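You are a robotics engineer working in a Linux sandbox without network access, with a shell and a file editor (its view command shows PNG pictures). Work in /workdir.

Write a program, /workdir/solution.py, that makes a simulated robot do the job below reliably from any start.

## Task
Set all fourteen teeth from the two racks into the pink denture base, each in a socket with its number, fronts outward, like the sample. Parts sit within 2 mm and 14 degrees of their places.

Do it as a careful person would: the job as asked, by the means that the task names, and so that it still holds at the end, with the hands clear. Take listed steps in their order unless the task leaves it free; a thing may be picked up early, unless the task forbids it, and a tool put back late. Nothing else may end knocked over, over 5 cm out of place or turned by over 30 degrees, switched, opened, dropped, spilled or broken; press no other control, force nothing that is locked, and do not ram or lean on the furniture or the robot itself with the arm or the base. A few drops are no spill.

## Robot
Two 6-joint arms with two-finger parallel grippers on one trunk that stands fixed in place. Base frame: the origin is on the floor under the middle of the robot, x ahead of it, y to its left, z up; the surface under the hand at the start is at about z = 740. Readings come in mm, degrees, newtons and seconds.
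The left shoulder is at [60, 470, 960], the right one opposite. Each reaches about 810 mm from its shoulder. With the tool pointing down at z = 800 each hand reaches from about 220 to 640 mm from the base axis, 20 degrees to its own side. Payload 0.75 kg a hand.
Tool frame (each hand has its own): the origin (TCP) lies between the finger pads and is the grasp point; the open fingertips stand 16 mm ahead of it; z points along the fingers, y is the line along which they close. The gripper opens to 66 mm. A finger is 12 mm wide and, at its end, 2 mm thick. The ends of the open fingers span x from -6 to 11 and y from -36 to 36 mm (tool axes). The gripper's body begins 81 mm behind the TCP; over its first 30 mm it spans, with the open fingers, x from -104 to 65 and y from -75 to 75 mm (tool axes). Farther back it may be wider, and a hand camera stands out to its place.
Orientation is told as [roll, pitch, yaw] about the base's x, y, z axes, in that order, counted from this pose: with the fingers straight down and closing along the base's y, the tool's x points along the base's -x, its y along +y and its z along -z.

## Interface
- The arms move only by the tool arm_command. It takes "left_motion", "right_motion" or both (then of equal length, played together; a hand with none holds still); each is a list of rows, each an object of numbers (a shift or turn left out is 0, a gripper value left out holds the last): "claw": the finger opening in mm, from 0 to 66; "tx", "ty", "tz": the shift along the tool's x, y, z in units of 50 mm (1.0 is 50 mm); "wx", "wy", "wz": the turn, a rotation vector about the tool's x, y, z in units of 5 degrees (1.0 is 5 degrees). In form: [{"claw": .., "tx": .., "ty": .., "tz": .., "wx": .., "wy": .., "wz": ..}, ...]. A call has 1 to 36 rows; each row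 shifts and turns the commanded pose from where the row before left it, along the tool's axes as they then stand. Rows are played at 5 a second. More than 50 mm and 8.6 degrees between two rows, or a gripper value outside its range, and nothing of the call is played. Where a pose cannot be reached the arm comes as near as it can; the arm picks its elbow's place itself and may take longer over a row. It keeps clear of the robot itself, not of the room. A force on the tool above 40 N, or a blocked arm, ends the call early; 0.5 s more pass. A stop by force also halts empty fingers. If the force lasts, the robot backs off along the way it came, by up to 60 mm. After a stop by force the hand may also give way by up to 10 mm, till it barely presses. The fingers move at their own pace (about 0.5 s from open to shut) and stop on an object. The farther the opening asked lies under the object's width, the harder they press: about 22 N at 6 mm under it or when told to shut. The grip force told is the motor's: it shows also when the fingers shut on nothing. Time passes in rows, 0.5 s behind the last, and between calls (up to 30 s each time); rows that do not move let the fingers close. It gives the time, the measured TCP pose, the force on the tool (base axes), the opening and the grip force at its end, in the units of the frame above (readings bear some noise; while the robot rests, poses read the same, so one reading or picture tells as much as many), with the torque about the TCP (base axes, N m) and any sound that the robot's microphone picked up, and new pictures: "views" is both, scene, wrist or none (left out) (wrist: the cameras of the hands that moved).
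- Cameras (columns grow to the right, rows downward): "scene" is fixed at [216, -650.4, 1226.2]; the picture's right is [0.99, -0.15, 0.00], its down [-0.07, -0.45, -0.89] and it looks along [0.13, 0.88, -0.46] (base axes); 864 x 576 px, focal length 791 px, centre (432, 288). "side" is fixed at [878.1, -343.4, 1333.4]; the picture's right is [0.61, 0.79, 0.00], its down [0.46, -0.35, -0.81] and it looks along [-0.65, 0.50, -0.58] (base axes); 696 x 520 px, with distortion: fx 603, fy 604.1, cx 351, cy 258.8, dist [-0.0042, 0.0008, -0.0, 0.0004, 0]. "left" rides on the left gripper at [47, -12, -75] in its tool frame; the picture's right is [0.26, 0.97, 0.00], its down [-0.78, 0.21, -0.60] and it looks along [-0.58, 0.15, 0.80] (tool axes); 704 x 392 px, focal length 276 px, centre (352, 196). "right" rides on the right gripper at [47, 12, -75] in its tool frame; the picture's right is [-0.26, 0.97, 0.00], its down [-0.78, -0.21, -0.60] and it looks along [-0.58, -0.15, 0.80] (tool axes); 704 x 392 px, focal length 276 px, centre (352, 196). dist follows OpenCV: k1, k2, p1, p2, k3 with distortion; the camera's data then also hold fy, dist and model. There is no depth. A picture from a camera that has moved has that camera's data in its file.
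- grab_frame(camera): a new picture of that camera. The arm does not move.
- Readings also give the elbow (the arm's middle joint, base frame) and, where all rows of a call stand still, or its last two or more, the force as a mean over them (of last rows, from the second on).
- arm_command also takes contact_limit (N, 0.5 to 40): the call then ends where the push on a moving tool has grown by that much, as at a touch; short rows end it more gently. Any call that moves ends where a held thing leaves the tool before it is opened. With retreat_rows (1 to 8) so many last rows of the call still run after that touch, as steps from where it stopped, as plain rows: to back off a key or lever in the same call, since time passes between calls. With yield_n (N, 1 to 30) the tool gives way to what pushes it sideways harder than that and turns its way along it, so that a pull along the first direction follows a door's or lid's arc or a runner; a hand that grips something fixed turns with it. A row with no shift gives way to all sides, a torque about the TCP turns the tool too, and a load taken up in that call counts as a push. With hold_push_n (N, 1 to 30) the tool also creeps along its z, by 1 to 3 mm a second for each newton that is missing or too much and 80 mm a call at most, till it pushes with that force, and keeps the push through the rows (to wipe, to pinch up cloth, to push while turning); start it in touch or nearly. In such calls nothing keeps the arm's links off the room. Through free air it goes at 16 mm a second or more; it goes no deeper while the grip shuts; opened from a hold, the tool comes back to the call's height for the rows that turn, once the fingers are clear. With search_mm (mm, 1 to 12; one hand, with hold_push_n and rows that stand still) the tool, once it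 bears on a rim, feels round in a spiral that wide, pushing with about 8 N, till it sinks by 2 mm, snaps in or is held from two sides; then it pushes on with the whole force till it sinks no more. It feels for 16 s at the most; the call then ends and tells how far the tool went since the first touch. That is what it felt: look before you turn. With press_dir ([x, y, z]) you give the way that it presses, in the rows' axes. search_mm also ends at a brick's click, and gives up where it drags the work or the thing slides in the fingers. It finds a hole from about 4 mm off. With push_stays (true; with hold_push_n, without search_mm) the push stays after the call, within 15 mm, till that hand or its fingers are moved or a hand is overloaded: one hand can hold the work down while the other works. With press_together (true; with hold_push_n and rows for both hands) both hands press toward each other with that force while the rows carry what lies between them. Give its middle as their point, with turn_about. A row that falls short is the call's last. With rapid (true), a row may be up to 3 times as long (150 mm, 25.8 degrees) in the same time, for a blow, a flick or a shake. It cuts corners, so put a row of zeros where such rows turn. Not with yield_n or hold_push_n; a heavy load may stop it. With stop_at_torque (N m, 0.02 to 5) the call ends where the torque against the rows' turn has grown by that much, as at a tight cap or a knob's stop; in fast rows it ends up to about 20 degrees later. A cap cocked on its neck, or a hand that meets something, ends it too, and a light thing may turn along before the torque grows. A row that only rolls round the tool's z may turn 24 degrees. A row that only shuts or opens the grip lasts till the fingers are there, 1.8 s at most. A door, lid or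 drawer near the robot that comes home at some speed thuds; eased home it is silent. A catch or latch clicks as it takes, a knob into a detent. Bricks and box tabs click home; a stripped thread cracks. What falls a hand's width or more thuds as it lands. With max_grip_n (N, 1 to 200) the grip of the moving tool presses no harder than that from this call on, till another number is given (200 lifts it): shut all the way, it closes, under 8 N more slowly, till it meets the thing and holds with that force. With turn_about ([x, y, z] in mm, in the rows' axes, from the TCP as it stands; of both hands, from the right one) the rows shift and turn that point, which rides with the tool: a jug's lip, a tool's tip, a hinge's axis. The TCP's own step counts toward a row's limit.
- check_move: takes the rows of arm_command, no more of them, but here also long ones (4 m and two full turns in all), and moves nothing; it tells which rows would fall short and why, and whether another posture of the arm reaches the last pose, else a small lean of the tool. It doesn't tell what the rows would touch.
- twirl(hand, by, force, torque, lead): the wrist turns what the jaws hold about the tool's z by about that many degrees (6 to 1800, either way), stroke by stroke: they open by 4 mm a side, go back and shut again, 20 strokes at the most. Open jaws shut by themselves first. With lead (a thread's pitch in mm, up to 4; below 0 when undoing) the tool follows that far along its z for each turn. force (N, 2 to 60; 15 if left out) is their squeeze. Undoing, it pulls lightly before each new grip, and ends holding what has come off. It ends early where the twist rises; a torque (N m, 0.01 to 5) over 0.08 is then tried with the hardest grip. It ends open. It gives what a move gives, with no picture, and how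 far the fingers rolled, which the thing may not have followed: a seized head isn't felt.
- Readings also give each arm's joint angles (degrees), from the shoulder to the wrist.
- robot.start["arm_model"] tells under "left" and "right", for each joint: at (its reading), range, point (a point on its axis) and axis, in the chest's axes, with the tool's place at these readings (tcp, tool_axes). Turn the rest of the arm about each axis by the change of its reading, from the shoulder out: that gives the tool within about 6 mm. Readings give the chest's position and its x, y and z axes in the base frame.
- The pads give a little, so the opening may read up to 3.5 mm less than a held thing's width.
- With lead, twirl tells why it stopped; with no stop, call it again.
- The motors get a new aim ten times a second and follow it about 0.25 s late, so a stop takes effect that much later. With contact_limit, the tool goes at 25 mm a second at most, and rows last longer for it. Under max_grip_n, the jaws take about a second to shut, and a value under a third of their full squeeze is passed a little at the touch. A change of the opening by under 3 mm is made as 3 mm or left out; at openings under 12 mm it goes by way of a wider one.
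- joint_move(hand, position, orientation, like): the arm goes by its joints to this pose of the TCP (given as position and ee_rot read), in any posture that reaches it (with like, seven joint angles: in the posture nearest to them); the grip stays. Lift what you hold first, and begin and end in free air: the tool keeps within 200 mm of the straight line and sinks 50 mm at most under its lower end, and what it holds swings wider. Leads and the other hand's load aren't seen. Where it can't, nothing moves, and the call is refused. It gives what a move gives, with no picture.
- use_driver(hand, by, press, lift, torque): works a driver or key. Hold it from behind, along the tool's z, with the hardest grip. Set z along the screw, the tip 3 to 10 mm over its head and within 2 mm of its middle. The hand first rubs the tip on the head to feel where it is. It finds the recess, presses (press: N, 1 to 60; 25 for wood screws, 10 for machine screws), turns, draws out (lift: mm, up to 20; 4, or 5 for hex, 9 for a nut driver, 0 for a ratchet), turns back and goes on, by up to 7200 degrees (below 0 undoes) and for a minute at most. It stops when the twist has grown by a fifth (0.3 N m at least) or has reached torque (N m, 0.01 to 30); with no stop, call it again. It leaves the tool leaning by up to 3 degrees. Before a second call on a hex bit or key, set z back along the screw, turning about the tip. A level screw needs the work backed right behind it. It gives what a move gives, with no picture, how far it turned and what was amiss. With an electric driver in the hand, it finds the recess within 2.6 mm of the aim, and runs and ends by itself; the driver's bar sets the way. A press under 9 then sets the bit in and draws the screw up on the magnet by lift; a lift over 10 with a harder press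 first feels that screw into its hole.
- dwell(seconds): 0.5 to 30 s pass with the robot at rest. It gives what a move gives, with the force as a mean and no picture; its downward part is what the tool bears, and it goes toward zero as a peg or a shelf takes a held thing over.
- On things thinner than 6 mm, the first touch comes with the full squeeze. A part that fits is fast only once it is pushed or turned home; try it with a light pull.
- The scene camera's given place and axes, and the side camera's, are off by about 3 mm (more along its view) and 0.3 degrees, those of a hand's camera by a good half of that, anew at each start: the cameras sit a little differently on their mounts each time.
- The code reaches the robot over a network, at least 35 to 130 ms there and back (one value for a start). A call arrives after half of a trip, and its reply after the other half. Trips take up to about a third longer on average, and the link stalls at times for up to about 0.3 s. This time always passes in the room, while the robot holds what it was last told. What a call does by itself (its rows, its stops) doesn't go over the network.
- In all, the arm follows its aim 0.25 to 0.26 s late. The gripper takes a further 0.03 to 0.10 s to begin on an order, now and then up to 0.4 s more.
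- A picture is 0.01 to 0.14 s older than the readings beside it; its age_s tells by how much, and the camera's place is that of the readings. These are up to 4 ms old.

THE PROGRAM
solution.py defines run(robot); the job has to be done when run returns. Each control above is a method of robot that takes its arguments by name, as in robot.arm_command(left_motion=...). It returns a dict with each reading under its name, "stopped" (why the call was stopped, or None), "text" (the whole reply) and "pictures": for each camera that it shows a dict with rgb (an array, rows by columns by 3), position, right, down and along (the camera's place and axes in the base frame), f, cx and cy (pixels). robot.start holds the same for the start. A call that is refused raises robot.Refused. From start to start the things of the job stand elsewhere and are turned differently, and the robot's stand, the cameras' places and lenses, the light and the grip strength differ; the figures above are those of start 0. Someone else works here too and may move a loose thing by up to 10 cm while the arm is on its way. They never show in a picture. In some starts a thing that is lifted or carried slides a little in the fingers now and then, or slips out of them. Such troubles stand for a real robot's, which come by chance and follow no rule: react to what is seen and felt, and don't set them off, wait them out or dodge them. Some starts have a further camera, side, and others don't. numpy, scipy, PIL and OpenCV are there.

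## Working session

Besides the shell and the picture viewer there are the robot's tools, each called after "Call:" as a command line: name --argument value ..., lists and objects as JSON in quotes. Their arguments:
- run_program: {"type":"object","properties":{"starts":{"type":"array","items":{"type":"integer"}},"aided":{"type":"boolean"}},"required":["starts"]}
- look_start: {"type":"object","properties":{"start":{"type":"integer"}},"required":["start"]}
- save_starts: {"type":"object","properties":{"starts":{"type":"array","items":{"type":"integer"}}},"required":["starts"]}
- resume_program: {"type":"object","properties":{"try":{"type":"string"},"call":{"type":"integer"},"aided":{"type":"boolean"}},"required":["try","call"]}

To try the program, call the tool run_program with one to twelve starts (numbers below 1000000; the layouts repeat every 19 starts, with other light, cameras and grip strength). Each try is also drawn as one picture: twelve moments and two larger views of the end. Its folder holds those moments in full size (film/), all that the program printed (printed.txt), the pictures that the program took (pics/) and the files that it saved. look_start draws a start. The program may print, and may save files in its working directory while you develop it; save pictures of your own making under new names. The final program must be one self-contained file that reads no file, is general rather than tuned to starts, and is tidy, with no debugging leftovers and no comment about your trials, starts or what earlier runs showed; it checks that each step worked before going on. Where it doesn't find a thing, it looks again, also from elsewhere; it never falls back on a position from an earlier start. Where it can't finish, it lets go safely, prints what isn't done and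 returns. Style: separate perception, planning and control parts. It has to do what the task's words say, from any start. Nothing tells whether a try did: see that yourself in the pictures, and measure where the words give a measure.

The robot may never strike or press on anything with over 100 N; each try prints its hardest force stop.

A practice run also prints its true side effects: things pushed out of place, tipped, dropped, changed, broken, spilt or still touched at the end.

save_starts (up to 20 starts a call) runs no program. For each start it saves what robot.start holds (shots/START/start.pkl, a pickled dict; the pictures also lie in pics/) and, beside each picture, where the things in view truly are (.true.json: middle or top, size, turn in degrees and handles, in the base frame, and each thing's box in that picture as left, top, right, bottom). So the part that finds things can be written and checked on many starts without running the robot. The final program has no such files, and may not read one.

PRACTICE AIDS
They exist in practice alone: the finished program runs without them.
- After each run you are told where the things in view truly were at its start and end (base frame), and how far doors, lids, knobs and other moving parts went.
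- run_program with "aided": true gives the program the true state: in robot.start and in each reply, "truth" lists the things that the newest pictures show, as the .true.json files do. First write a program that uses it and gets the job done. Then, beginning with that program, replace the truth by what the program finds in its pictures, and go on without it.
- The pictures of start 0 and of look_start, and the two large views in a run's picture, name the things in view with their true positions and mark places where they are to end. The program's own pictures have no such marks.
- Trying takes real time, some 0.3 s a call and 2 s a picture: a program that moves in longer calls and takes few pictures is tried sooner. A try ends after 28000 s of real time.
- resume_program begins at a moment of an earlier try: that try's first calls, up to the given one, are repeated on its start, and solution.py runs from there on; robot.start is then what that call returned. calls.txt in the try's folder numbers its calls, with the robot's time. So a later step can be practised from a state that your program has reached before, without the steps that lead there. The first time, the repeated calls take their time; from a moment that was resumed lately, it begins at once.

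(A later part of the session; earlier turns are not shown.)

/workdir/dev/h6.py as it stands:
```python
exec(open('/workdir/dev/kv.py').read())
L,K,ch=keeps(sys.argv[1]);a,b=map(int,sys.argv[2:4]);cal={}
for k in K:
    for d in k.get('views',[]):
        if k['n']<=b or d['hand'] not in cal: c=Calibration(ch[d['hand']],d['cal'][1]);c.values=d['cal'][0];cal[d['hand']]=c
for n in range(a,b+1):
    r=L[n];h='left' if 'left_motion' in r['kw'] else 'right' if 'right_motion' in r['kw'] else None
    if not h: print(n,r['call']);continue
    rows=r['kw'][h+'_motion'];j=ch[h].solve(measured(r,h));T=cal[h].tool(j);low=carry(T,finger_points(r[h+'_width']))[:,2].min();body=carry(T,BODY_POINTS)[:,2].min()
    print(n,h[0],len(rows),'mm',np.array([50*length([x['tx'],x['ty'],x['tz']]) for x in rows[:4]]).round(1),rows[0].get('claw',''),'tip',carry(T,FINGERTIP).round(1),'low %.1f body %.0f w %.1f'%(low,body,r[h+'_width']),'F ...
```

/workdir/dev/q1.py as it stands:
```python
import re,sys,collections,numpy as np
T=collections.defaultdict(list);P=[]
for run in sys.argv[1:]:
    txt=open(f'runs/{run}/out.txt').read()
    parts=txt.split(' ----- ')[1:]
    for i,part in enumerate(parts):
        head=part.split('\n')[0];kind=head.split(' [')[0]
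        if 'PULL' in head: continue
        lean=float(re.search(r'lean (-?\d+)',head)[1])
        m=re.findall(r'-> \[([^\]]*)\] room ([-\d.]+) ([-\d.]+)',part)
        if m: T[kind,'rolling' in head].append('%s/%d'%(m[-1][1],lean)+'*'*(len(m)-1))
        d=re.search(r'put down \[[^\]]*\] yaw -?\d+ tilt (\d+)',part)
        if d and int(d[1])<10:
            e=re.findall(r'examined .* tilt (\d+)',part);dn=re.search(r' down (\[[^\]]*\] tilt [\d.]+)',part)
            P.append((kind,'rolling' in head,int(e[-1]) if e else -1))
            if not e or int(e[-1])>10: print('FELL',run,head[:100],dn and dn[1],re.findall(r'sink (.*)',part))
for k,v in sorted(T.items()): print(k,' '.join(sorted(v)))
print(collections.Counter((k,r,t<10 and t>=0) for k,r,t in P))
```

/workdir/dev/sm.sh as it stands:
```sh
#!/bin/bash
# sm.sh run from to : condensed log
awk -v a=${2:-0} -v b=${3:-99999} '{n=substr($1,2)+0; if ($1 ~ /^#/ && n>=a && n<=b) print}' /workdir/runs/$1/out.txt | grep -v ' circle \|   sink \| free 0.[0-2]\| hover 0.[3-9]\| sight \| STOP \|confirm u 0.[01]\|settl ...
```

Call:
run_program --starts '[44,45,46,48,51,52,55,60,69]' --aided true

```text
start 44: the program ran to its end; ended at 1010 s after 505 calls; force stops 0; side effects: none; picture: runs/026_start44/film.png
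truly, at the start (base frame, mm): pink denture base middle [323.0, 62.0, 772.0], turned -40.0 degrees; central incisor middle [498.0, 257.0, 749.0], turned -63.0 degrees; lateral incisor middle [464.0, 359.0, 748.0], turned 103.0 degrees; canine middle [472.0, 227.0, 749.0], turned 104.0 degrees; premolar middle [497.0, 59.0, 748.0], turned -56.0 degrees; premolar middle [313.0, 180.0, 748.0], turned 174.0 degrees; molar middle [455.0, 3.0, 748.0], turned 130.0 degrees; molar middle [354.0, 359.0, 748.0], turned -65.0 degrees; central incisor middle [360.0, 191.0, 749.0], turned -35.0 degrees; lateral incisor middle [491.0, -199.0, 748.0], turned -130.0 degrees; canine middle [555.0, -12.0, 749.0], turned 106.0 degrees; premolar middle [505.0, -70.0, 748.0], turned 71.0 degrees; premolar middle [425.0, 87.0, 748.0], turned 64.0 degrees; molar middle [470.0, 61.0, 748.0], turned -103.0 degrees; molar middle [421.0, 37.0, 748.0], turned 49.0 degrees; tooth rack middle [420.0, -100.0, 746.0], turned -90.0 degrees
truly, at the end (base frame, mm): pink denture base middle [322.0, 62.0, 772.0], turned -40.0 degrees; central incisor middle [304.0, 47.0, 806.0], turned -52.0 degrees; lateral incisor middle [300.0, 54.0, 805.0], turned -72.0 degrees; canine middle [299.0, 62.0, 806.0], turned -92.0 degrees; premolar middle [332.0, 42.0, 805.0], turned 23.0 degrees; premolar middle [303.0, 76.0, 805.0], turned 69.0 degrees; molar middle [354.0, 57.0, 805.0], turned 46.0 degrees; molar middle [307.0, 84.0, 805.0], turned -120.0 degrees; central incisor middle [311.0, 42.0, 806.0], turned -29.0 degrees; lateral incisor middle [318.0, 39.0, 805.0], turned -8.0 degrees; canine middle [325.0, 39.0, 806.0], turned 12.0 degrees; premolar middle [339.0, 45.0, 805.0], turned 32.0 degrees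; premolar middle [300.0, 69.0, 805.0], turned -104.0 degrees; molar middle [312.0, 92.0, 805.0], turned 54.0 degrees; molar middle [346.0, 51.0, 805.0], turned 39.0 degrees; sample denture middle [408.0, -275.0, 760.0], turned -90.0 degrees
truly, parts that move: dial turns from 0 (shut) to 355 (open) degrees: 0 at the start, 0 to 0 on the way, 0 at the end; kitchen scale tare button slides from 0 (shut) to 2 (open) mm: -0 at the start, -0 to -0 on the way, -0 at the end
#501 t1002 inspected | TRUE molar d[0.2 1.0 -0.1] yaw -120 tilt 0
All fourteen teeth are set.
wall 1282 cpu 179 mem 297

start 45: the program ran to its end; ended at 1566 s after 736 calls; force stops 0; side effects: none; picture: runs/026_start45/film.png
truly, at the start (base frame, mm): pink denture base middle [387.0, 53.0, 772.0], turned 8.0 degrees; central incisor middle [375.0, 200.0, 749.0], turned 111.0 degrees; lateral incisor middle [504.0, 112.0, 748.0], turned 15.0 degrees; canine middle [467.0, 349.0, 749.0], turned -27.0 degrees; premolar middle [366.0, -74.0, 748.0], turned 87.0 degrees; premolar middle [392.0, 343.0, 748.0], turned 2.0 degrees; molar middle [414.0, 139.0, 748.0], turned 127.0 degrees; molar middle [626.0, 210.0, 748.0], turned 123.0 degrees; central incisor middle [365.0, -165.0, 749.0], turned -136.0 degrees; lateral incisor middle [356.0, -118.0, 748.0], turned -109.0 degrees; canine middle [316.0, -117.0, 749.0], turned -94.0 degrees; premolar middle [471.0, -127.0, 748.0], turned 48.0 degrees; premolar middle [491.0, -63.0, 748.0], turned -67.0 degrees; molar middle [279.0, 24.0, 748.0], turned 159.0 degrees; molar middle [490.0, 73.0, 748.0], turned 136.0 degrees; tooth rack middle [420.0, 240.0, 746.0], turned -90.0 degrees
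truly, at the end (base frame, mm): pink denture base middle [386.0, 53.0, 772.0], turned 7.0 degrees; central incisor middle [394.0, 30.0, 806.0], turned 19.0 degrees; lateral incisor middle [378.0, 31.0, 805.0], turned -26.0 degrees; canine middle [371.0, 35.0, 806.0], turned -43.0 degrees; premolar middle [408.0, 47.0, 805.0], turned 71.0 degrees; premolar middle [363.0, 47.0, 805.0], turned 117.0 degrees; molar middle [357.0, 66.0, 805.0], turned -78.0 degrees; molar middle [411.0, 72.0, 805.0], turned 93.0 degrees; central incisor middle [385.0, 29.0, 806.0], turned -5.0 degrees; lateral incisor middle [400.0, 34.0, 805.0], turned 40.0 degrees; canine middle [405.0, 40.0, 806.0], turned 59.0 degrees; premolar middle [410.0, 54.0, 805.0], turned 78.0 degrees; premolar middle [367.0, 41.0, 805.0], turned -56.0 degrees; molar middle [360.0, 56.0, 805.0], turned -72.0 degrees; molar middle [411.0, 62.0, 805.0], turned 87.0 degrees; sample denture middle [408.0, -275.0, 760.0], turned -90.0 degrees
truly, parts that move: dial turns from 0 (shut) to 355 (open) degrees: 0 at the start, 0 to 0 on the way, 0 at the end; kitchen scale tare button slides from 0 (shut) to 2 (open) mm: -0 at the start, -0 to -0 on the way, -0 at the end
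#732 t1558 inspected | TRUE molar d[6.5 6.7 -0.1] yaw -78 tilt 0
All fourteen teeth are set.
wall 1933 cpu 351 mem 355

start 46: the program ran to its end; ended at 1107 s after 545 calls; force stops 0; side effects: none; picture: runs/026_start46/film.png
truly, at the start (base frame, mm): pink denture base middle [471.0, 20.0, 772.0], turned 177.0 degrees; central incisor middle [303.0, 146.0, 749.0], turned -75.0 degrees; lateral incisor middle [459.0, 261.0, 748.0], turned -104.0 degrees; canine middle [304.0, -137.0, 749.0], turned -166.0 degrees; premolar middle [291.0, 10.0, 748.0], turned 138.0 degrees; premolar middle [348.0, 151.0, 748.0], turned 69.0 degrees; molar middle [407.0, 101.0, 748.0], turned 161.0 degrees; molar middle [342.0, -10.0, 748.0], turned -6.0 degrees; central incisor middle [461.0, -183.0, 749.0], turned 21.0 degrees; lateral incisor middle [519.0, 141.0, 748.0], turned 138.0 degrees; canine middle [486.0, -204.0, 749.0], turned -89.0 degrees; premolar middle [351.0, 43.0, 748.0], turned -64.0 degrees; premolar middle [309.0, -45.0, 748.0], turned 135.0 degrees; molar middle [343.0, -43.0, 748.0], turned 74.0 degrees; molar middle [380.0, 68.0, 748.0], turned 74.0 degrees; tooth rack middle [420.0, 190.0, 746.0], turned -90.0 degrees
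truly, at the end (base frame, mm): pink denture base middle [470.0, 21.0, 772.0], turned 177.0 degrees; central incisor middle [467.0, 45.0, 806.0], turned -171.0 degrees; lateral incisor middle [460.0, 42.0, 805.0], turned -151.0 degrees; canine middle [488.0, 35.0, 806.0], turned 125.0 degrees; premolar middle [447.0, 24.0, 805.0], turned 68.0 degrees; premolar middle [494.0, 22.0, 805.0], turned -75.0 degrees; molar middle [444.0, 16.0, 805.0], turned 76.0 degrees; molar middle [442.0, 6.0, 805.0], turned 82.0 degrees; central incisor middle [476.0, 44.0, 806.0], turned 165.0 degrees; lateral incisor middle [483.0, 41.0, 805.0], turned 144.0 degrees; canine middle [454.0, 37.0, 806.0], turned -132.0 degrees; premolar middle [492.0, 29.0, 805.0], turned -67.0 degrees; premolar middle [450.0, 31.0, 805.0], turned 60.0 degrees; molar middle [496.0, 13.0, 805.0], turned 97.0 degrees; molar middle [496.0, 3.0, 805.0], turned 92.0 degrees; sample denture middle [408.0, -325.0, 760.0], turned -90.0 degrees
truly, parts that move: dial turns from 0 (shut) to 355 (open) degrees: 0 at the start, 0 to 0 on the way, 0 at the end; kitchen scale tare button slides from 0 (shut) to 2 (open) mm: -0 at the start, -0 to -0 on the way, -0 at the end
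#541 t1100 inspected | TRUE molar d[-2.0 -3.0 -0.1] yaw 76 tilt 0
All fourteen teeth are set.
wall 1395 cpu 219 mem 304

start 48: the program ran to its end; ended at 1025 s after 506 calls; force stops 0; side effects: none; picture: runs/026_start48/film.png
truly, at the start (base frame, mm): pink denture base middle [397.0, 33.0, 772.0], turned -67.0 degrees; central incisor middle [493.0, 95.0, 749.0], turned 113.0 degrees; lateral incisor middle [515.0, 194.0, 748.0], turned 153.0 degrees; canine middle [359.0, 194.0, 749.0], turned 2.0 degrees; premolar middle [520.0, 75.0, 748.0], turned -157.0 degrees; premolar middle [553.0, 173.0, 748.0], turned 24.0 degrees; molar middle [532.0, 250.0, 748.0], turned 127.0 degrees; molar middle [565.0, 132.0, 748.0], turned -168.0 degrees; central incisor middle [525.0, 155.0, 749.0], turned -33.0 degrees; lateral incisor middle [541.0, -115.0, 748.0], turned 12.0 degrees; canine middle [383.0, -106.0, 749.0], turned 87.0 degrees; premolar middle [557.0, 19.0, 748.0], turned 36.0 degrees; premolar middle [485.0, -33.0, 748.0], turned 40.0 degrees; molar middle [559.0, -38.0, 748.0], turned 75.0 degrees; molar middle [408.0, -163.0, 748.0], turned -7.0 degrees; tooth rack middle [470.0, -150.0, 746.0], turned -90.0 degrees
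truly, at the end (base frame, mm): pink denture base middle [396.0, 33.0, 772.0], turned -68.0 degrees; central incisor middle [373.0, 28.0, 806.0], turned -79.0 degrees; lateral incisor middle [373.0, 36.0, 805.0], turned -100.0 degrees; canine middle [375.0, 43.0, 806.0], turned -119.0 degrees; premolar middle [403.0, 11.0, 805.0], turned -177.0 degrees; premolar middle [385.0, 54.0, 805.0], turned -140.0 degrees; molar middle [392.0, 60.0, 805.0], turned 32.0 degrees; molar middle [401.0, 64.0, 805.0], turned -153.0 degrees; central incisor middle [376.0, 20.0, 806.0], turned -56.0 degrees; lateral incisor middle [382.0, 15.0, 805.0], turned -37.0 degrees; canine middle [388.0, 11.0, 806.0], turned -16.0 degrees; premolar middle [396.0, 10.0, 805.0], turned -4.0 degrees; premolar middle [380.0, 49.0, 805.0], turned 49.0 degrees; molar middle [422.0, 14.0, 805.0], turned 18.0 degrees; molar middle [412.0, 12.0, 805.0], turned 12.0 degrees; sample denture middle [458.0, -325.0, 760.0], turned -90.0 degrees
truly, parts that move: dial turns from 0 (shut) to 355 (open) degrees: 0 at the start, 0 to 0 on the way, 0 at the end; kitchen scale tare button slides from 0 (shut) to 2 (open) mm: -0 at the start, -0 to -0 on the way, -0 at the end
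#502 t1017 inspected | TRUE molar d[-0.4 2.8 -0.1] yaw 32 tilt 0
All fourteen teeth are set.
wall 1321 cpu 195 mem 300

start 51: the program ran to its end; ended at 1113 s after 573 calls; force stops 0; side effects: none; picture: runs/026_start51/film.png
truly, at the start (base frame, mm): pink denture base middle [439.0, 86.0, 772.0], turned -85.0 degrees; central incisor middle [447.0, -3.0, 749.0], turned 88.0 degrees; lateral incisor middle [519.0, 13.0, 748.0], turned 141.0 degrees; canine middle [367.0, 352.0, 749.0], turned 78.0 degrees; premolar middle [356.0, 226.0, 748.0], turned 103.0 degrees; premolar middle [347.0, 96.0, 748.0], turned -180.0 degrees; molar middle [303.0, 44.0, 748.0], turned -153.0 degrees; molar middle [340.0, 165.0, 748.0], turned 77.0 degrees; central incisor middle [318.0, 87.0, 749.0], turned 74.0 degrees; lateral incisor middle [341.0, -14.0, 748.0], turned -127.0 degrees; canine middle [344.0, -166.0, 749.0], turned 53.0 degrees; premolar middle [311.0, 152.0, 748.0], turned -16.0 degrees; premolar middle [360.0, -104.0, 748.0], turned -43.0 degrees; molar middle [377.0, -56.0, 748.0], turned 143.0 degrees; molar middle [496.0, -103.0, 748.0], turned 61.0 degrees; tooth rack middle [420.0, -100.0, 746.0], turned -90.0 degrees
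truly, at the end (base frame, mm): pink denture base middle [439.0, 86.0, 772.0], turned -86.0 degrees; central incisor middle [415.0, 80.0, 806.0], turned -74.0 degrees; lateral incisor middle [419.0, 73.0, 805.0], turned -53.0 degrees; canine middle [422.0, 102.0, 806.0], turned -137.0 degrees; premolar middle [431.0, 65.0, 805.0], turned -22.0 degrees; premolar middle [434.0, 110.0, 805.0], turned -156.0 degrees; molar middle [442.0, 113.0, 805.0], turned 15.0 degrees; molar middle [453.0, 115.0, 805.0], turned -172.0 degrees; central incisor middle [415.0, 89.0, 806.0], turned -101.0 degrees; lateral incisor middle [417.0, 96.0, 805.0], turned -120.0 degrees; canine middle [424.0, 68.0, 806.0], turned -34.0 degrees; premolar middle [428.0, 106.0, 805.0], turned -149.0 degrees; premolar middle [438.0, 62.0, 805.0], turned -15.0 degrees; molar middle [457.0, 60.0, 805.0], turned -180.0 degrees; molar middle [447.0, 61.0, 805.0], turned 174.0 degrees; sample denture middle [408.0, -275.0, 760.0], turned -90.0 degrees
truly, parts that move: dial turns from 0 (shut) to 355 (open) degrees: 0 at the start, 0 to 0 on the way, 0 at the end; kitchen scale tare button slides from 0 (shut) to 2 (open) mm: -0 at the start, -0 to -0 on the way, -0 at the end
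#569 t1106 inspected | TRUE premola d[-1.9 1.9 -0.1] yaw -22 tilt 0
All fourteen teeth are set.
wall 1412 cpu 202 mem 304

start 52: the program ran to its end; ended at 1613 s after 811 calls; force stops 0; side effects: none; picture: runs/026_start52/film.png
truly, at the start (base frame, mm): pink denture base middle [388.0, 4.0, 772.0], turned 98.0 degrees; central incisor middle [517.0, -112.0, 749.0], turned -177.0 degrees; lateral incisor middle [347.0, 91.0, 748.0], turned 83.0 degrees; canine middle [473.0, 19.0, 749.0], turned 3.0 degrees; premolar middle [556.0, 66.0, 748.0], turned -95.0 degrees; premolar middle [549.0, -21.0, 748.0], turned -7.0 degrees; molar middle [526.0, 172.0, 748.0], turned -4.0 degrees; molar middle [537.0, 253.0, 748.0], turned 9.0 degrees; central incisor middle [497.0, 18.0, 749.0], turned -25.0 degrees; lateral incisor middle [488.0, 50.0, 748.0], turned 157.0 degrees; canine middle [476.0, -44.0, 749.0], turned -29.0 degrees; premolar middle [510.0, -167.0, 748.0], turned -168.0 degrees; premolar middle [415.0, -116.0, 748.0], turned 87.0 degrees; molar middle [379.0, -210.0, 748.0], turned 14.0 degrees; molar middle [530.0, 25.0, 748.0], turned 166.0 degrees; tooth rack middle [470.0, -150.0, 746.0], turned -90.0 degrees
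truly, at the end (base frame, mm): pink denture base middle [388.0, 4.0, 772.0], turned 98.0 degrees; central incisor middle [410.0, 11.0, 806.0], turned 110.0 degrees; lateral incisor middle [410.0, -5.0, 805.0], turned 65.0 degrees; canine middle [406.0, -11.0, 806.0], turned 46.0 degrees; premolar middle [394.0, 26.0, 805.0], turned 161.0 degrees; premolar middle [387.0, 27.0, 805.0], turned -12.0 degrees; molar middle [378.0, 29.0, 805.0], turned -2.0 degrees; molar middle [368.0, 28.0, 805.0], turned -176.0 degrees; central incisor middle [412.0, 3.0, 806.0], turned 87.0 degrees; lateral incisor middle [406.0, 18.0, 805.0], turned 131.0 degrees; canine middle [401.0, 23.0, 806.0], turned 150.0 degrees; premolar middle [393.0, -20.0, 805.0], turned -154.0 degrees; premolar middle [400.0, -16.0, 805.0], turned 34.0 degrees; molar middle [385.0, -23.0, 805.0], turned 19.0 degrees; molar middle [375.0, -25.0, 805.0], turned -168.0 degrees; sample denture middle [458.0, -325.0, 760.0], turned -90.0 degrees
truly, parts that move: dial turns from 0 (shut) to 355 (open) degrees: 0 at the start, 0 to 0 on the way, 0 at the end; kitchen scale tare button slides from 0 (shut) to 2 (open) mm: -0 at the start, -0 to -0 on the way, -0 at the end
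#807 t1606 inspected | TRUE molar d[-2.5 -3.5 -0.1] yaw -168 tilt 0
All fourteen teeth are set.
wall 1883 cpu 318 mem 341

start 55: the program ran to its end; ended at 1767 s after 853 calls; force stops 0; side effects: none; picture: runs/026_start55/film.png
truly, at the start (base frame, mm): pink denture base middle [548.0, 79.0, 772.0], turned -176.0 degrees; central incisor middle [577.0, -2.0, 749.0], turned 13.0 degrees; lateral incisor middle [435.0, 274.0, 748.0], turned -162.0 degrees; canine middle [561.0, 297.0, 749.0], turned -63.0 degrees; premolar middle [451.0, 320.0, 748.0], turned -170.0 degrees; premolar middle [707.0, 201.0, 748.0], turned 82.0 degrees; molar middle [547.0, 338.0, 748.0], turned -34.0 degrees; molar middle [409.0, 226.0, 748.0], turned 50.0 degrees; central incisor middle [515.0, -197.0, 749.0], turned 154.0 degrees; lateral incisor middle [595.0, -187.0, 748.0], turned -132.0 degrees; canine middle [429.0, -105.0, 749.0], turned -1.0 degrees; premolar middle [429.0, 130.0, 748.0], turned -53.0 degrees; premolar middle [432.0, 193.0, 748.0], turned -62.0 degrees; molar middle [459.0, 9.0, 748.0], turned 156.0 degrees; molar middle [434.0, -51.0, 748.0], turned -115.0 degrees; tooth rack middle [520.0, 240.0, 746.0], turned -90.0 degrees
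truly, at the end (base frame, mm): pink denture base middle [547.0, 79.0, 772.0], turned -176.0 degrees; central incisor middle [541.0, 102.0, 806.0], turned -164.0 degrees; lateral incisor middle [534.0, 99.0, 805.0], turned -143.0 degrees; canine middle [529.0, 93.0, 806.0], turned -124.0 degrees; premolar middle [526.0, 87.0, 805.0], turned -113.0 degrees; premolar middle [523.0, 80.0, 805.0], turned 75.0 degrees; molar middle [521.0, 61.0, 805.0], turned -90.0 degrees; molar middle [574.0, 75.0, 805.0], turned 105.0 degrees; central incisor middle [550.0, 103.0, 806.0], turned 172.0 degrees; lateral incisor middle [557.0, 100.0, 805.0], turned 151.0 degrees; canine middle [563.0, 96.0, 806.0], turned 133.0 degrees; premolar middle [567.0, 89.0, 805.0], turned -59.0 degrees; premolar middle [571.0, 83.0, 805.0], turned -66.0 degrees; molar middle [522.0, 71.0, 805.0], turned 84.0 degrees; molar middle [576.0, 65.0, 805.0], turned -81.0 degrees; sample denture middle [508.0, -275.0, 760.0], turned -90.0 degrees
truly, parts that move: dial turns from 0 (shut) to 355 (open) degrees: 0 at the start, 0 to 0 on the way, 0 at the end; kitchen scale tare button slides from 0 (shut) to 2 (open) mm: -0 at the start, -0 to -0 on the way, -0 at the end
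#849 t1759 inspected | TRUE molar d[4.0 -0.5 -0.1] yaw 105 tilt 0
All fourteen teeth are set.
wall 2047 cpu 380 mem 332

start 60: the program ran to its end; ended at 1897 s after 907 calls; force stops 0; side effects: none; picture: runs/026_start60/film.png
truly, at the start (base frame, mm): pink denture base middle [540.0, 349.0, 772.0], turned -10.0 degrees; central incisor middle [566.0, 49.0, 749.0], turned -85.0 degrees; lateral incisor middle [490.0, -71.0, 748.0], turned -172.0 degrees; canine middle [520.0, -66.0, 749.0], turned 108.0 degrees; premolar middle [379.0, -40.0, 748.0], turned 43.0 degrees; premolar middle [451.0, -15.0, 748.0], turned -19.0 degrees; molar middle [576.0, 233.0, 748.0], turned -116.0 degrees; molar middle [458.0, 263.0, 748.0], turned -158.0 degrees; central incisor middle [414.0, 122.0, 749.0], turned -140.0 degrees; lateral incisor middle [484.0, -135.0, 748.0], turned 163.0 degrees; canine middle [383.0, -251.0, 749.0], turned 12.0 degrees; premolar middle [594.0, 29.0, 748.0], turned -110.0 degrees; premolar middle [619.0, 59.0, 748.0], turned -24.0 degrees; molar middle [437.0, -41.0, 748.0], turned -15.0 degrees; molar middle [536.0, -130.0, 744.0], turned -179.0 degrees; tooth rack middle [562.0, -163.0, 746.0], turned -96.0 degrees
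truly, at the end (base frame, mm): pink denture base middle [540.0, 350.0, 772.0], turned -11.0 degrees; central incisor middle [540.0, 326.0, 806.0], turned 2.0 degrees; lateral incisor middle [525.0, 331.0, 805.0], turned -47.0 degrees; canine middle [554.0, 331.0, 806.0], turned 41.0 degrees; premolar middle [563.0, 343.0, 805.0], turned 61.0 degrees; premolar middle [559.0, 337.0, 805.0], turned -127.0 degrees; molar middle [516.0, 371.0, 805.0], turned -96.0 degrees; molar middle [516.0, 360.0, 805.0], turned 90.0 degrees; central incisor middle [531.0, 327.0, 806.0], turned -23.0 degrees; lateral incisor middle [548.0, 327.0, 805.0], turned 22.0 degrees; canine middle [520.0, 337.0, 806.0], turned -62.0 degrees; premolar middle [518.0, 344.0, 805.0], turned -73.0 degrees; premolar middle [516.0, 352.0, 805.0], turned -83.0 degrees; molar middle [566.0, 351.0, 805.0], turned -111.0 degrees; molar middle [569.0, 360.0, 805.0], turned 75.0 degrees; sample denture middle [508.0, -325.0, 760.0], turned -90.0 degrees
truly, parts that move: dial turns from 0 (shut) to 355 (open) degrees: 0 at the start, 0 to 0 on the way, 0 at the end; kitchen scale tare button slides from 0 (shut) to 2 (open) mm: -0 at the start, -0 to -0 on the way, -0 at the end
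#903 t1889 inspected | TRUE premola d[-2.3 -2.6 -0.1] yaw -83 tilt 0
All fourteen teeth are set.
wall 2225 cpu 429 mem 351

start 69: the program ran to its end; ended at 1651 s after 785 calls; force stops 0; side effects: none; picture: runs/026_start69/film.png
truly, at the start (base frame, mm): pink denture base middle [511.0, 15.0, 772.0], turned -53.0 degrees; central incisor middle [537.0, 223.0, 743.0], turned -118.0 degrees; lateral incisor middle [370.0, 118.0, 748.0], turned -27.0 degrees; canine middle [399.0, -33.0, 749.0], turned 118.0 degrees; premolar middle [606.0, -30.0, 748.0], turned 27.0 degrees; premolar middle [396.0, 284.0, 748.0], turned 82.0 degrees; molar middle [378.0, 195.0, 748.0], turned 71.0 degrees; molar middle [402.0, 21.0, 748.0], turned -30.0 degrees; central incisor middle [602.0, 105.0, 749.0], turned -25.0 degrees; lateral incisor middle [606.0, -152.0, 748.0], turned -170.0 degrees; canine middle [473.0, -157.0, 749.0], turned 68.0 degrees; premolar middle [374.0, -77.0, 748.0], turned 21.0 degrees; premolar middle [560.0, -246.0, 748.0], turned -42.0 degrees; molar middle [461.0, -221.0, 748.0], turned 19.0 degrees; molar middle [575.0, -119.0, 748.0], turned 84.0 degrees; tooth rack middle [520.0, -150.0, 746.0], turned -90.0 degrees
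truly, at the end (base frame, mm): pink denture base middle [509.0, 15.0, 772.0], turned -53.0 degrees; central incisor middle [493.0, -3.0, 806.0], turned -41.0 degrees; lateral incisor middle [500.0, -7.0, 805.0], turned -20.0 degrees; canine middle [486.0, 19.0, 806.0], turned -102.0 degrees; premolar middle [514.0, -8.0, 805.0], turned 11.0 degrees; premolar middle [493.0, 32.0, 805.0], turned -124.0 degrees; molar middle [538.0, 3.0, 805.0], turned -148.0 degrees; molar middle [506.0, 46.0, 805.0], turned 41.0 degrees; central incisor middle [488.0, 4.0, 806.0], turned -65.0 degrees; lateral incisor middle [486.0, 12.0, 805.0], turned -85.0 degrees; canine middle [507.0, -9.0, 806.0], turned -2.0 degrees; premolar middle [521.0, -6.0, 805.0], turned -162.0 degrees; premolar middle [489.0, 26.0, 805.0], turned 63.0 degrees; molar middle [499.0, 39.0, 805.0], turned -133.0 degrees; molar middle [530.0, -2.0, 805.0], turned 26.0 degrees; sample denture middle [508.0, -325.0, 760.0], turned -90.0 degrees
truly, parts that move: dial turns from 0 (shut) to 355 (open) degrees: 0 at the start, 0 to 0 on the way, 0 at the end; kitchen scale tare button slides from 0 (shut) to 2 (open) mm: -0 at the start, -0 to -0 on the way, -0 at the end
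#781 t1644 inspected | TRUE molar d[-2.1 2.9 -0.1] yaw -133 tilt 0
All fourteen teeth are set.
wall 1943 cpu 388 mem 354
```

```bash
cd /workdir; cp -r src out/src_026; export OMP_NUM_THREADS=1; for f in runs/026*/out.txt; do echo "$(basename $(dirname $f)) picks $(grep -c -- '-----' $f) put $(grep -c 'put down' $f) sunk $(grep -c ' sunk ' $f) letgo $(grep -c 'letting go' $f)"; grep -E "TROUBLE|UNSEATED|STRAY|PULL|search" $f | cut -c1-150; done; python3 dev/q1.py $(cd runs; ls -d 026*) | tail -20
```

```text
026_start44 picks 15 put 1 sunk 14 letgo 14
026_start45 picks 22 put 2 sunk 17 letgo 14
#353 t798 TROUBLE the left arm stopped: stopped in row 2 (left hand): the held thing left the tool; the commanded pose is now the measured one
#363 t821 STRAY canine [364.5 76.9 794.0] yaw 129 tilt 88 u 0.44 lead 1.06 | TRUE canine d[11.5 -2.9 4.0] yaw -82 tilt 83
#368 t859 TROUBLE the fingers could not be brought round the canine
#388 t893 TROUBLE the fingers could not be brought round the canine
#402 t920 TROUBLE the fingers could not be brought round the canine
#423 t956 TROUBLE the fingers could not be brought round the canine
#460 t1025 STRAY canine [368.2 72.3 795.9] yaw -167 tilt 87 u 0.37 lead 1.16 | TRUE canine d[9.8 -3.3 2.1] yaw -111 tilt 83
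#460 t1025 ----- PULL canine [368.2 72.3 795.9] by [7.0 -12.1 0.0] left tilt 0
#471 t1075 search [374.7 58.7 795.9] ['canine']
#480 t1100 STRAY canine [373.4 60.2 798.5] yaw -135 tilt 83 u 0.21 lead 1.15 | TRUE canine d[9.6 -3.2 -0.5] yaw -82 tilt 83
026_start46 picks 16 put 2 sunk 14 letgo 14
026_start48 picks 14 put 0 sunk 15 letgo 14
026_start51 picks 16 put 2 sunk 14 letgo 14
026_start52 picks 24 put 8 sunk 18 letgo 14
#247 t580 TROUBLE the fingers could not be brought round the lateral incisor
#260 t604 TROUBLE the fingers could not be brought round the lateral incisor
026_start55 picks 26 put 7 sunk 18 letgo 14
#530 t1158 TROUBLE the right arm stopped: stopped in row 4 (right hand): the held thing left the tool; the commanded pose is now the measured one
#535 t1166 search [448.3 -36.6 847.4] ['lateral incisor']
#556 t1222 TROUBLE the fingers could not be brought round the lateral incisor
#569 t1246 TROUBLE the fingers could not be brought round the lateral incisor
#582 t1268 TROUBLE the fingers did not close properly on the lateral incisor
#587 t1277 search [423.5 41.7 747.4] ['lateral incisor']
#601 t1325 TROUBLE the fingers could not be brought round the lateral incisor
#767 t1634 TROUBLE the fingers could not be brought round the premolar
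026_start60 picks 25 put 11 sunk 19 letgo 14
#429 t1053 search [454.1 142.9 749.5] ['canine']
026_start69 picks 25 put 10 sunk 14 letgo 14
#98 t342 search [513.1 12.0 804.5] ['molar']
#321 t874 TROUBLE the fingers could not be brought round the premolar
FELL 026_start52 canine [467.3 -41.7 748.8] for 3 right left lean 22 skew 45 rolling w 6.9 [381.5 135.5 739.9] tilt 0.7 ['4.3 4.3 F-1.1', '-0.5 0.0 F6.6', '-0.6 -1.2 F7.8']
FELL 026_start52 canine [382.8 133.8 743.1] for 3 right left lean 38 skew 1 rolling w 6.9 [382.7 135.4 739.0] tilt 0.7 ['5.0 5.0 F-0.7', '2.3 0.0 F7.7', '4.3 4.3 F-1.3', '0.3 0.0 F3.8', '-0.2 -1.2 F5.4', '-0.7 -2.4 F5.8']
FELL 026_start52 central incisor [488.4 20.5 748.4] for 1 left right lean 34 skew 15  w 7.0 [396.9 -186.1 738.0] tilt 1.6 ['2.2 2.2 F-3.4', '-0.0 0.0 F6.8', '-1.1 -1.2 F7.3', '-1.3 -2.4 F7.7']
FELL 026_start55 lateral incisor [592.5 -188.2 748.2] for 2 left right lean 8 skew 0 rolling w 5.9 [443.2 -50.7 744.6] tilt 0.1 ['7.0 7.0 F-0.9', '1.2 1.0 F5.5', '1.2 -0.2 F6.6']
FELL 026_start60 canine [379.8 -256.5 748.8] for 3 left right lean 8 skew 0  w 6.5 [396.5 -48.8 741.4] tilt 0.6 ['6.4 6.4 F-1.0', '2.3 0.4 F3.9', '0.1 -1.9 F6.8']
FELL 026_start60 canine [455.2 142.4 748.8] for 3 left left lean 8 skew 0 rolling w 6.9 [453.0 141.4 739.5] tilt 0.7 ['4.9 4.9 F-1.0', '0.5 0.0 F2.3', '-0.0 -1.2 F7.9']
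FELL 026_start60 canine [452.7 142.2 742.9] for 3 left left lean 48 skew 16 rolling w 7.0 [475.1 -74.8 739.9] tilt 0.6 ['5.4 5.4 F-1.9', '2.3 0.0 F5.9', '2.3 -2.3 F7.9', '9.4 9.4 F1.7', '6.8 3.4 F2.4', '2.3 0.4 F3.2', '0.4 -1.9 F7.0']
FELL 026_start69 central incisor [480.3 170.6 742.2] for 1 right left lean 49 skew 1  w 7.1 [467.6 163.1 739.7] tilt 1.1 ['4.9 4.9 F-2.5', '2.8 0.0 F6.2', '2.8 -2.8 F8.4', '5.7 5.7 F-0.7', '0.4 0.0 F4.1', '0.1 -1.2 F5.0', '0.2 -2.4 F7.2']
FELL 026_start69 central incisor [472.3 157.2 743.3] for 1 right left lean 58 skew 0  w 7.1 [467.4 164.6 738.1] tilt 1.1 ['5.9 5.9 F-0.9', '2.6 0.0 F5.4', '2.5 -2.6 F11.0', '4.2 4.2 F-1.5', '0.4 0.0 F6.0', '-0.5 -1.2 F7.1', '-0.9 -2.4 F5.4']
FELL 026_start69 central incisor [438.8 125.3 742.8] for 1 right left lean 38 skew 2  w 7.1 [468.8 164.0 739.4] tilt 1.0 ['5.4 5.4 F-0.6', '3.2 0.0 F6.1', '5.2 5.2 F-1.1', '0.4 0.0 F5.6', '0.2 -1.2 F6.7']
('canine', False) 10.1/15 10.2/8
('canine', True) 2.5/8 5.5/15 6.1/8 6.6/39 6.8/22 6.9/8 7.2/28 7.4/22 7.4/8 8.1/8 8.2/22* 8.3/8 8.4/15 8.4/15 8.7/8 8.7/8 9.2/8
('central incisor', False) 10.2/15 10.7/15 7.8/44*** 8.8/22
('central incisor', True) 4.8/22* 4.9/28 5.2/15 6.1/8 6.6/8 6.7/28 6.8/15 7.1/28 7.1/8 7.3/8 7.4/8 7.5/15 7.5/8 7.8/8 8.0/8
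('lateral incisor', False) 10.2/8 10.6/15 11.3/8 7.8/44 9.8/28
('lateral incisor', True) 4.7/8* 5.3/34 6.0/22 6.7/15 6.8/15 6.8/8 7.2/8 7.5/8 7.5/8 7.5/8 7.8/28 7.8/8 8.1/15
('molar', False) 10.0/8 10.1/8 10.3/8 10.3/8 10.3/8 11.0/8 4.1/8* 6.0/28 7.2/34 7.3/22 7.4/34 7.4/34 7.5/8 7.8/22 8.1/34 8.3/8 8.5/28 8.5/34 8.5/8 8.7/15 8.7/22 8.7/34 8.8/22 8.9/8** 9.0/15 9.0/28 9.3/22 9.4/15 9.4/22 9.4/28 9.4/34 9.5/8 9.6/8 9.7/8 9.8/15 9.9/8
('premolar', False) 10.1/8 10.4/15 10.5/8 4.9/22 5.4/28* 5.8/15 6.1/28* 6.3/22 6.3/34 6.3/8 6.4/34* 6.6/8 6.6/8 6.7/39 6.8/39 6.9/39 7.2/28 7.3/22 7.3/44* 7.3/8 7.6/28 7.6/44 7.8/39 8.2/39* 8.4/22 8.4/8 8.5/15 8.8/22 8.8/8 8.9/15 9.0/22 9.1/15 9.2/22 9.2/8 9.3/8 9.6/15*
Counter({('canine', False, True): 9, ('central incisor', False, True): 5, ('canine', True, False): 4, ('central incisor', False, False): 4, ('lateral incisor', False, True): 3, ('canine', True, True): 2, ('central incisor', True, True): 1, ('lateral incisor', True, False): 1, ('molar', False, True): 1, ('canine', False, False): 1, ('premolar', False, True): 1})
```

```bash
cd /workdir; export OMP_NUM_THREADS=1; W=170 dev/sm.sh 026_start45 335 364; python3 dev/h6.py 026_start45 347 354;  W=170 dev/sm.sh 026_start55 515 660; python3 dev/h6.py 026_start55 526 531; python3 dev/q1.py $(cd runs; ls -d 02[12]*) | grep -E "FELL|Counter"
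```

```text
#335 seats 2 2 left 1 []
#336 seats 3 2 left 2 []
#336 inspected | lateral d[9.0 -2.8 -0.1] yaw -25 tilt 0
#336 ----- canine [457.5 352.9 748.8] for 3 left left lean 8 skew 0 rolling w 6.9
#347 gripped 5.3 5.7 5.7
#348 in hand u 0.04 [0.1 0.2 0.2 0.7 -0.3 -3.3] tip [-0.1 -0.2 0.2] w 5.6 tilt 2 | canine d[10.3 -5.1 0.6] yaw -28 tilt 3
#349 in hand u 0.03 [-0.0 -0.0 -0.1 0.8 -0.2 -0.3] tip [0.0 -0.2 -0.1] w 5.6 tilt 8 | canine d[10.4 -3.4 -0.6] yaw 40 tilt 9
#353 TROUBLE the left arm stopped:  2 (left hand): the held thing left the tool; the commanded pose is now the measured one
#360 seats 2 3 left -0.5 []
#361 seats 3 3 left -2.0 []
#362 seats 4 3 left -3.5 []
#363 seats 5 3 left -3.5 []
#363 STRAY canine [364.5 76.9 794.0] yaw 129 tilt 88 u 0.44 lead 1.06 | canine d[11.5 -2.9 4.0] yaw -82 tilt 83
#363 inspected | lateral d[9.3 -3.2 -0.1] yaw -26 tilt 0
#363 ----- canine [364.5 76.9 794.0] for 3 left left lean -76 skew 4  w 6.5
347 l 2 mm [0.00 0.00] 0.0 tip [455.50 354.50 749.20] low 748.5 body 820 w 5.3 F [-1.00 1.00 -0.00] 
348 l 5 mm [20.80 12.00 10.10 0.00]  tip [455.30 355.10 780.90] low 780.2 body 852 w 5.6 F [2.00 -0.00 -2.00] 
349 l 11 mm [79.10 33.40 38.90 47.90]  tip [337.20 105.20 842.10] low 842.1 body 921 w 5.6 F [-2.00 4.00 -3.00] 
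350 l 10 mm [14.00 8.20 12.30 14.30]  tip [360.60 37.80 838.90] low 838.0 body 909 w 5.6 F [1.00 -2.00 -2.00] 
351 l 4 mm [19.90 5.60 0.00 15.70]  tip [360.90 40.30 827.70] low 826.8 body 898 w 5.6 F [-3.00 5.00 -1.00] 
352 l 3 mm [0.50 0.00 0.80]  tip [361.70 38.90 828.00] low 827.1 body 898 w 5.6 F [4.00 -6.00 -1.00] 
353 l 5 mm [16.10 3.30 3.30 0.00]  tip [360.50 36.60 822.40] low 821.7 body 892 w 0.0 F [-2.00 4.00 -0.00] the commanded pose i
354 l 2 mm [20.50 0.00]  tip [361.10 36.10 825.50] low 824.7 body 895 w 0.0 F [2.00 -4.00 -5.00] 
#515 examined lateral [432.8 -53.5 742.8] yaw -127 tilt 84 4 u 0.16 lead 1.13 dz -8.3 | lateral d[3.2 1.5 -0.8] yaw -163 tilt 84
#516 examined lateral [432.9 -53.9 742.8] yaw -124 tilt 83 5 u 0.18 lead 1.13 dz -8.5 | lateral d[3.1 1.9 -0.8] yaw -163 tilt 84
#517 examined lateral [433.0 -53.7 742.8] yaw -120 tilt 83 6 u 0.20 lead 1.13 dz -8.4 | lateral d[3.0 1.7 -0.8] yaw -163 tilt 84
#517 ----- lateral [433.0 -53.7 742.8] for 2 left right lean -83 skew 6 rolling w 5.9
#526 settled [0.7 1.0 3.0]
#528 pinched 5.3 3.7 5.8
#528 gripped 5.3 4.6 4.7
#529 slid? u 0.14 0.13 [0.6 -0.1 -0.5 -1.4 15.0 -3.5]
#529 in hand u 0.14 [0.6 -0.2 -0.0 -2.4 9.2 -4.3] tip [1.2 0.6 1.7] w 5.3 tilt 75 | lateral d[3.5 1.8 -1.8] yaw -171 tilt 85
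#529 put down [439.9 -44.2 741.6] yaw -69 tilt 83
#530 TROUBLE the right arm stopped:  4 (right hand): the held thing left the tool; the commanded pose is now the measured one
#535 search [448.3 -36.6 847.4] ['lateral']
#544 examined lateral [422.4 39.2 742.4] yaw 30 tilt 79 3 u 0.16 lead 1.39 dz -8.3 | lateral d[3.6 -0.2 0.6] yaw 35 tilt 80
#544 ----- lateral [422.4 39.2 742.4] for 2 left left lean 79 skew 5  w 5.4
#556 settled [3.3 -3.8 1.5]
#556 TROUBLE the fingers could not be brought round the lateral
#560 ----- lateral [423.0 39.1 742.4] for 2 left right lean 44 skew 17  w 5.5
#569 settled [1.0 0.4 3.7]
#569 TROUBLE the fingers could not be brought round the lateral
#573 ----- lateral [422.9 39.2 742.4] for 2 left right lean -44 skew 17  w 5.5
#580 settled [1.3 0.7 2.6]
#582 pinched 3.7 3.3 22.7
#582 gripped 3.7 0.3 4.3
#582 TROUBLE the fingers did not close properly on the lateral
#587 search [423.5 41.7 747.4] ['lateral']
#594 examined lateral [424.8 41.8 742.5] yaw 51 tilt 82 3 u 0.15 lead 1.51 dz -7.8 | lateral d[3.2 0.2 0.5] yaw 35 tilt 82
#594 ----- lateral [424.8 41.8 742.5] for 2 left right lean 46 skew 5  w 5.4
#601 settled [1.6 0.7 3.6]
#601 TROUBLE the fingers could not be brought round the lateral
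#605 ----- lateral [424.3 41.8 742.5] for 2 left left lean 107 skew 17  w 5.6
#612 settled [0.2 -0.3 1.3]
#614 pinched 4.7 3.4 4.1
#614 gripped 4.7 4.3 4.4
#615 in hand u 0.10 [-0.1 0.5 -0.0 0.3 -0.0 -0.2] tip [-0.1 0.5 -0.1] w 4.7 tilt 82 | lateral d[2.0 0.8 0.1] yaw 36 tilt 81
#615 put down [426.3 280.3 742.0] yaw 152 tilt 82
#619 down [428.5 288.2 739.8] tilt 82.5
#624 examined lateral [427.9 286.9 742.8] yaw 144 tilt 82 3 u 0.17 lead 1.30 dz -7.4 | lateral d[3.1 -0.9 0.2] yaw 138 tilt 82
#624 ----- lateral [427.9 286.9 742.8] for 2 left left lean 40 skew 10  w 5.4
#626 confirm u 0.27 [0.0 -0.8 -0.0 0.0 0.0 0.4]
#630 settled [1.5 -0.2 2.8]
#631 confirm u 0.29 [0.1 0.1 -0.0 0.0 0.0 0.9]
#632 pinched 4.7 3.2 6.5
#632 gripped 4.7 4.1 4.2
#633 slid? u 0.13 0.12 [0.8 0.3 -0.0 -4.2 1.0 1.8]
#633 in hand u 0.13 [0.7 0.2 -0.1 -4.9 2.1 1.7] tip [1.1 1.2 0.1] w 4.7 tilt 84 | lateral d[3.0 -0.0 -0.8] yaw 133 tilt 82
#633 put down [432.0 286.0 740.0] yaw 15 tilt 0
#637 down [430.2 284.3 739.6] tilt 0.7
#642 examined lateral [430.1 286.3 748.1] yaw 13 tilt 0 3 u 0.07 lead 3.17 dz -1.2 | lateral d[2.9 -0.3 -0.1] yaw 11 tilt 0
#642 ----- lateral [430.1 286.3 748.1] for 2 left left lean 22 skew 0 rolling w 5.9
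#645 settled [-0.4 -0.4 0.3]
#647 gripped 4.7 4.7 4.7
#648 in hand u 0.04 [-0.0 0.0 0.0 -0.4 -0.5 0.7] tip [-0.1 0.2 0.1] w 5.0 tilt 1 | lateral d[3.2 -0.6 -0.1] yaw 11 tilt 1
#649 slid? u 0.15 0.06 [0.9 -0.6 -0.7 -13.5 -0.3 14.2]
#649 in hand u 0.06 [0.9 -0.6 -0.7 -13.5 -0.3 14.2] tip [0.8 3.0 -0.8] w 4.7 tilt 29 | lateral d[3.3 0.4 -0.5] yaw -168 tilt 32
526 r 2 mm [21.80 0.00]  tip [432.10 -54.10 743.50] low 743.5 body 823 w 13.9 F [-7.00 -7.00 -2.00] 
527 grab_frame
528 r 2 mm [0.00 0.00] 3.666677349156318 tip [432.60 -53.50 744.90] low 744.9 body 824 w 5.3 F [0.00 0.00 -0.00] 
529 r 5 mm [24.40 10.10 10.10 0.00]  tip [434.10 -51.90 774.90] low 774.9 body 854 w 5.3 F [9.00 10.00 -1.00] 
530 r 8 mm [81.30 1.00 1.60 1.80]  tip [448.30 -36.60 847.40] low 846.6 body 918 w 2.8 F [-11.00 -12.00 -0.00]  the commanded pose 
531 r 2 mm [24.60 0.00]  tip [449.80 -35.00 854.40] low 853.6 body 924 w 2.8 F [6.00 7.00 -2.00] 
FELL 022_start41 canine [398.8 -16.6 749.1] for 3 left left lean 8 skew 0 rolling w 6.9 [458.5 71.1 740.9] tilt 0.6 ['7.7 7.7 F0.2', '0.7 1.7 F3.0', '0.7 0.5 F4.8', '0.7 -0.7 F8.2']
FELL 022_start41 canine [459.5 62.5 743.6] for 3 left right lean 39 skew 7  w 6.6 [461.9 71.3 740.7] tilt 0.3 ['6.5 6.5 F1.2', '3.5 0.5 F6.4', '3.5 -2.5 F6.3', '6.7 6.7 F-1.3', '2.3 0.7 F2.6', '0.6 -1.6 F1.3', '0.1 -2.8 F4.5', '0.1 -4.0 F5.5']
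FELL 022_start42 lateral incisor [380.3 2.4 748.1] for 2 right left lean 22 skew 0 rolling w 5.9 [391.0 224.3 741.1] tilt 0.7 ['3.7 3.7 F-2.0', '2.0 0.0 F7.7']
Counter({('canine', False, True): 11, ('premolar', False, True): 7, ('central incisor', False, True): 7, ('molar', False, True): 6, ('central incisor', True, True): 5, ('lateral incisor', False, True): 5, ('lateral incisor', True, True): 2, ('canine', True, True): 1, ('canine', True, False): 1, ('canine', False, False): 1, ('lateral incisor', True, False): 1})
```

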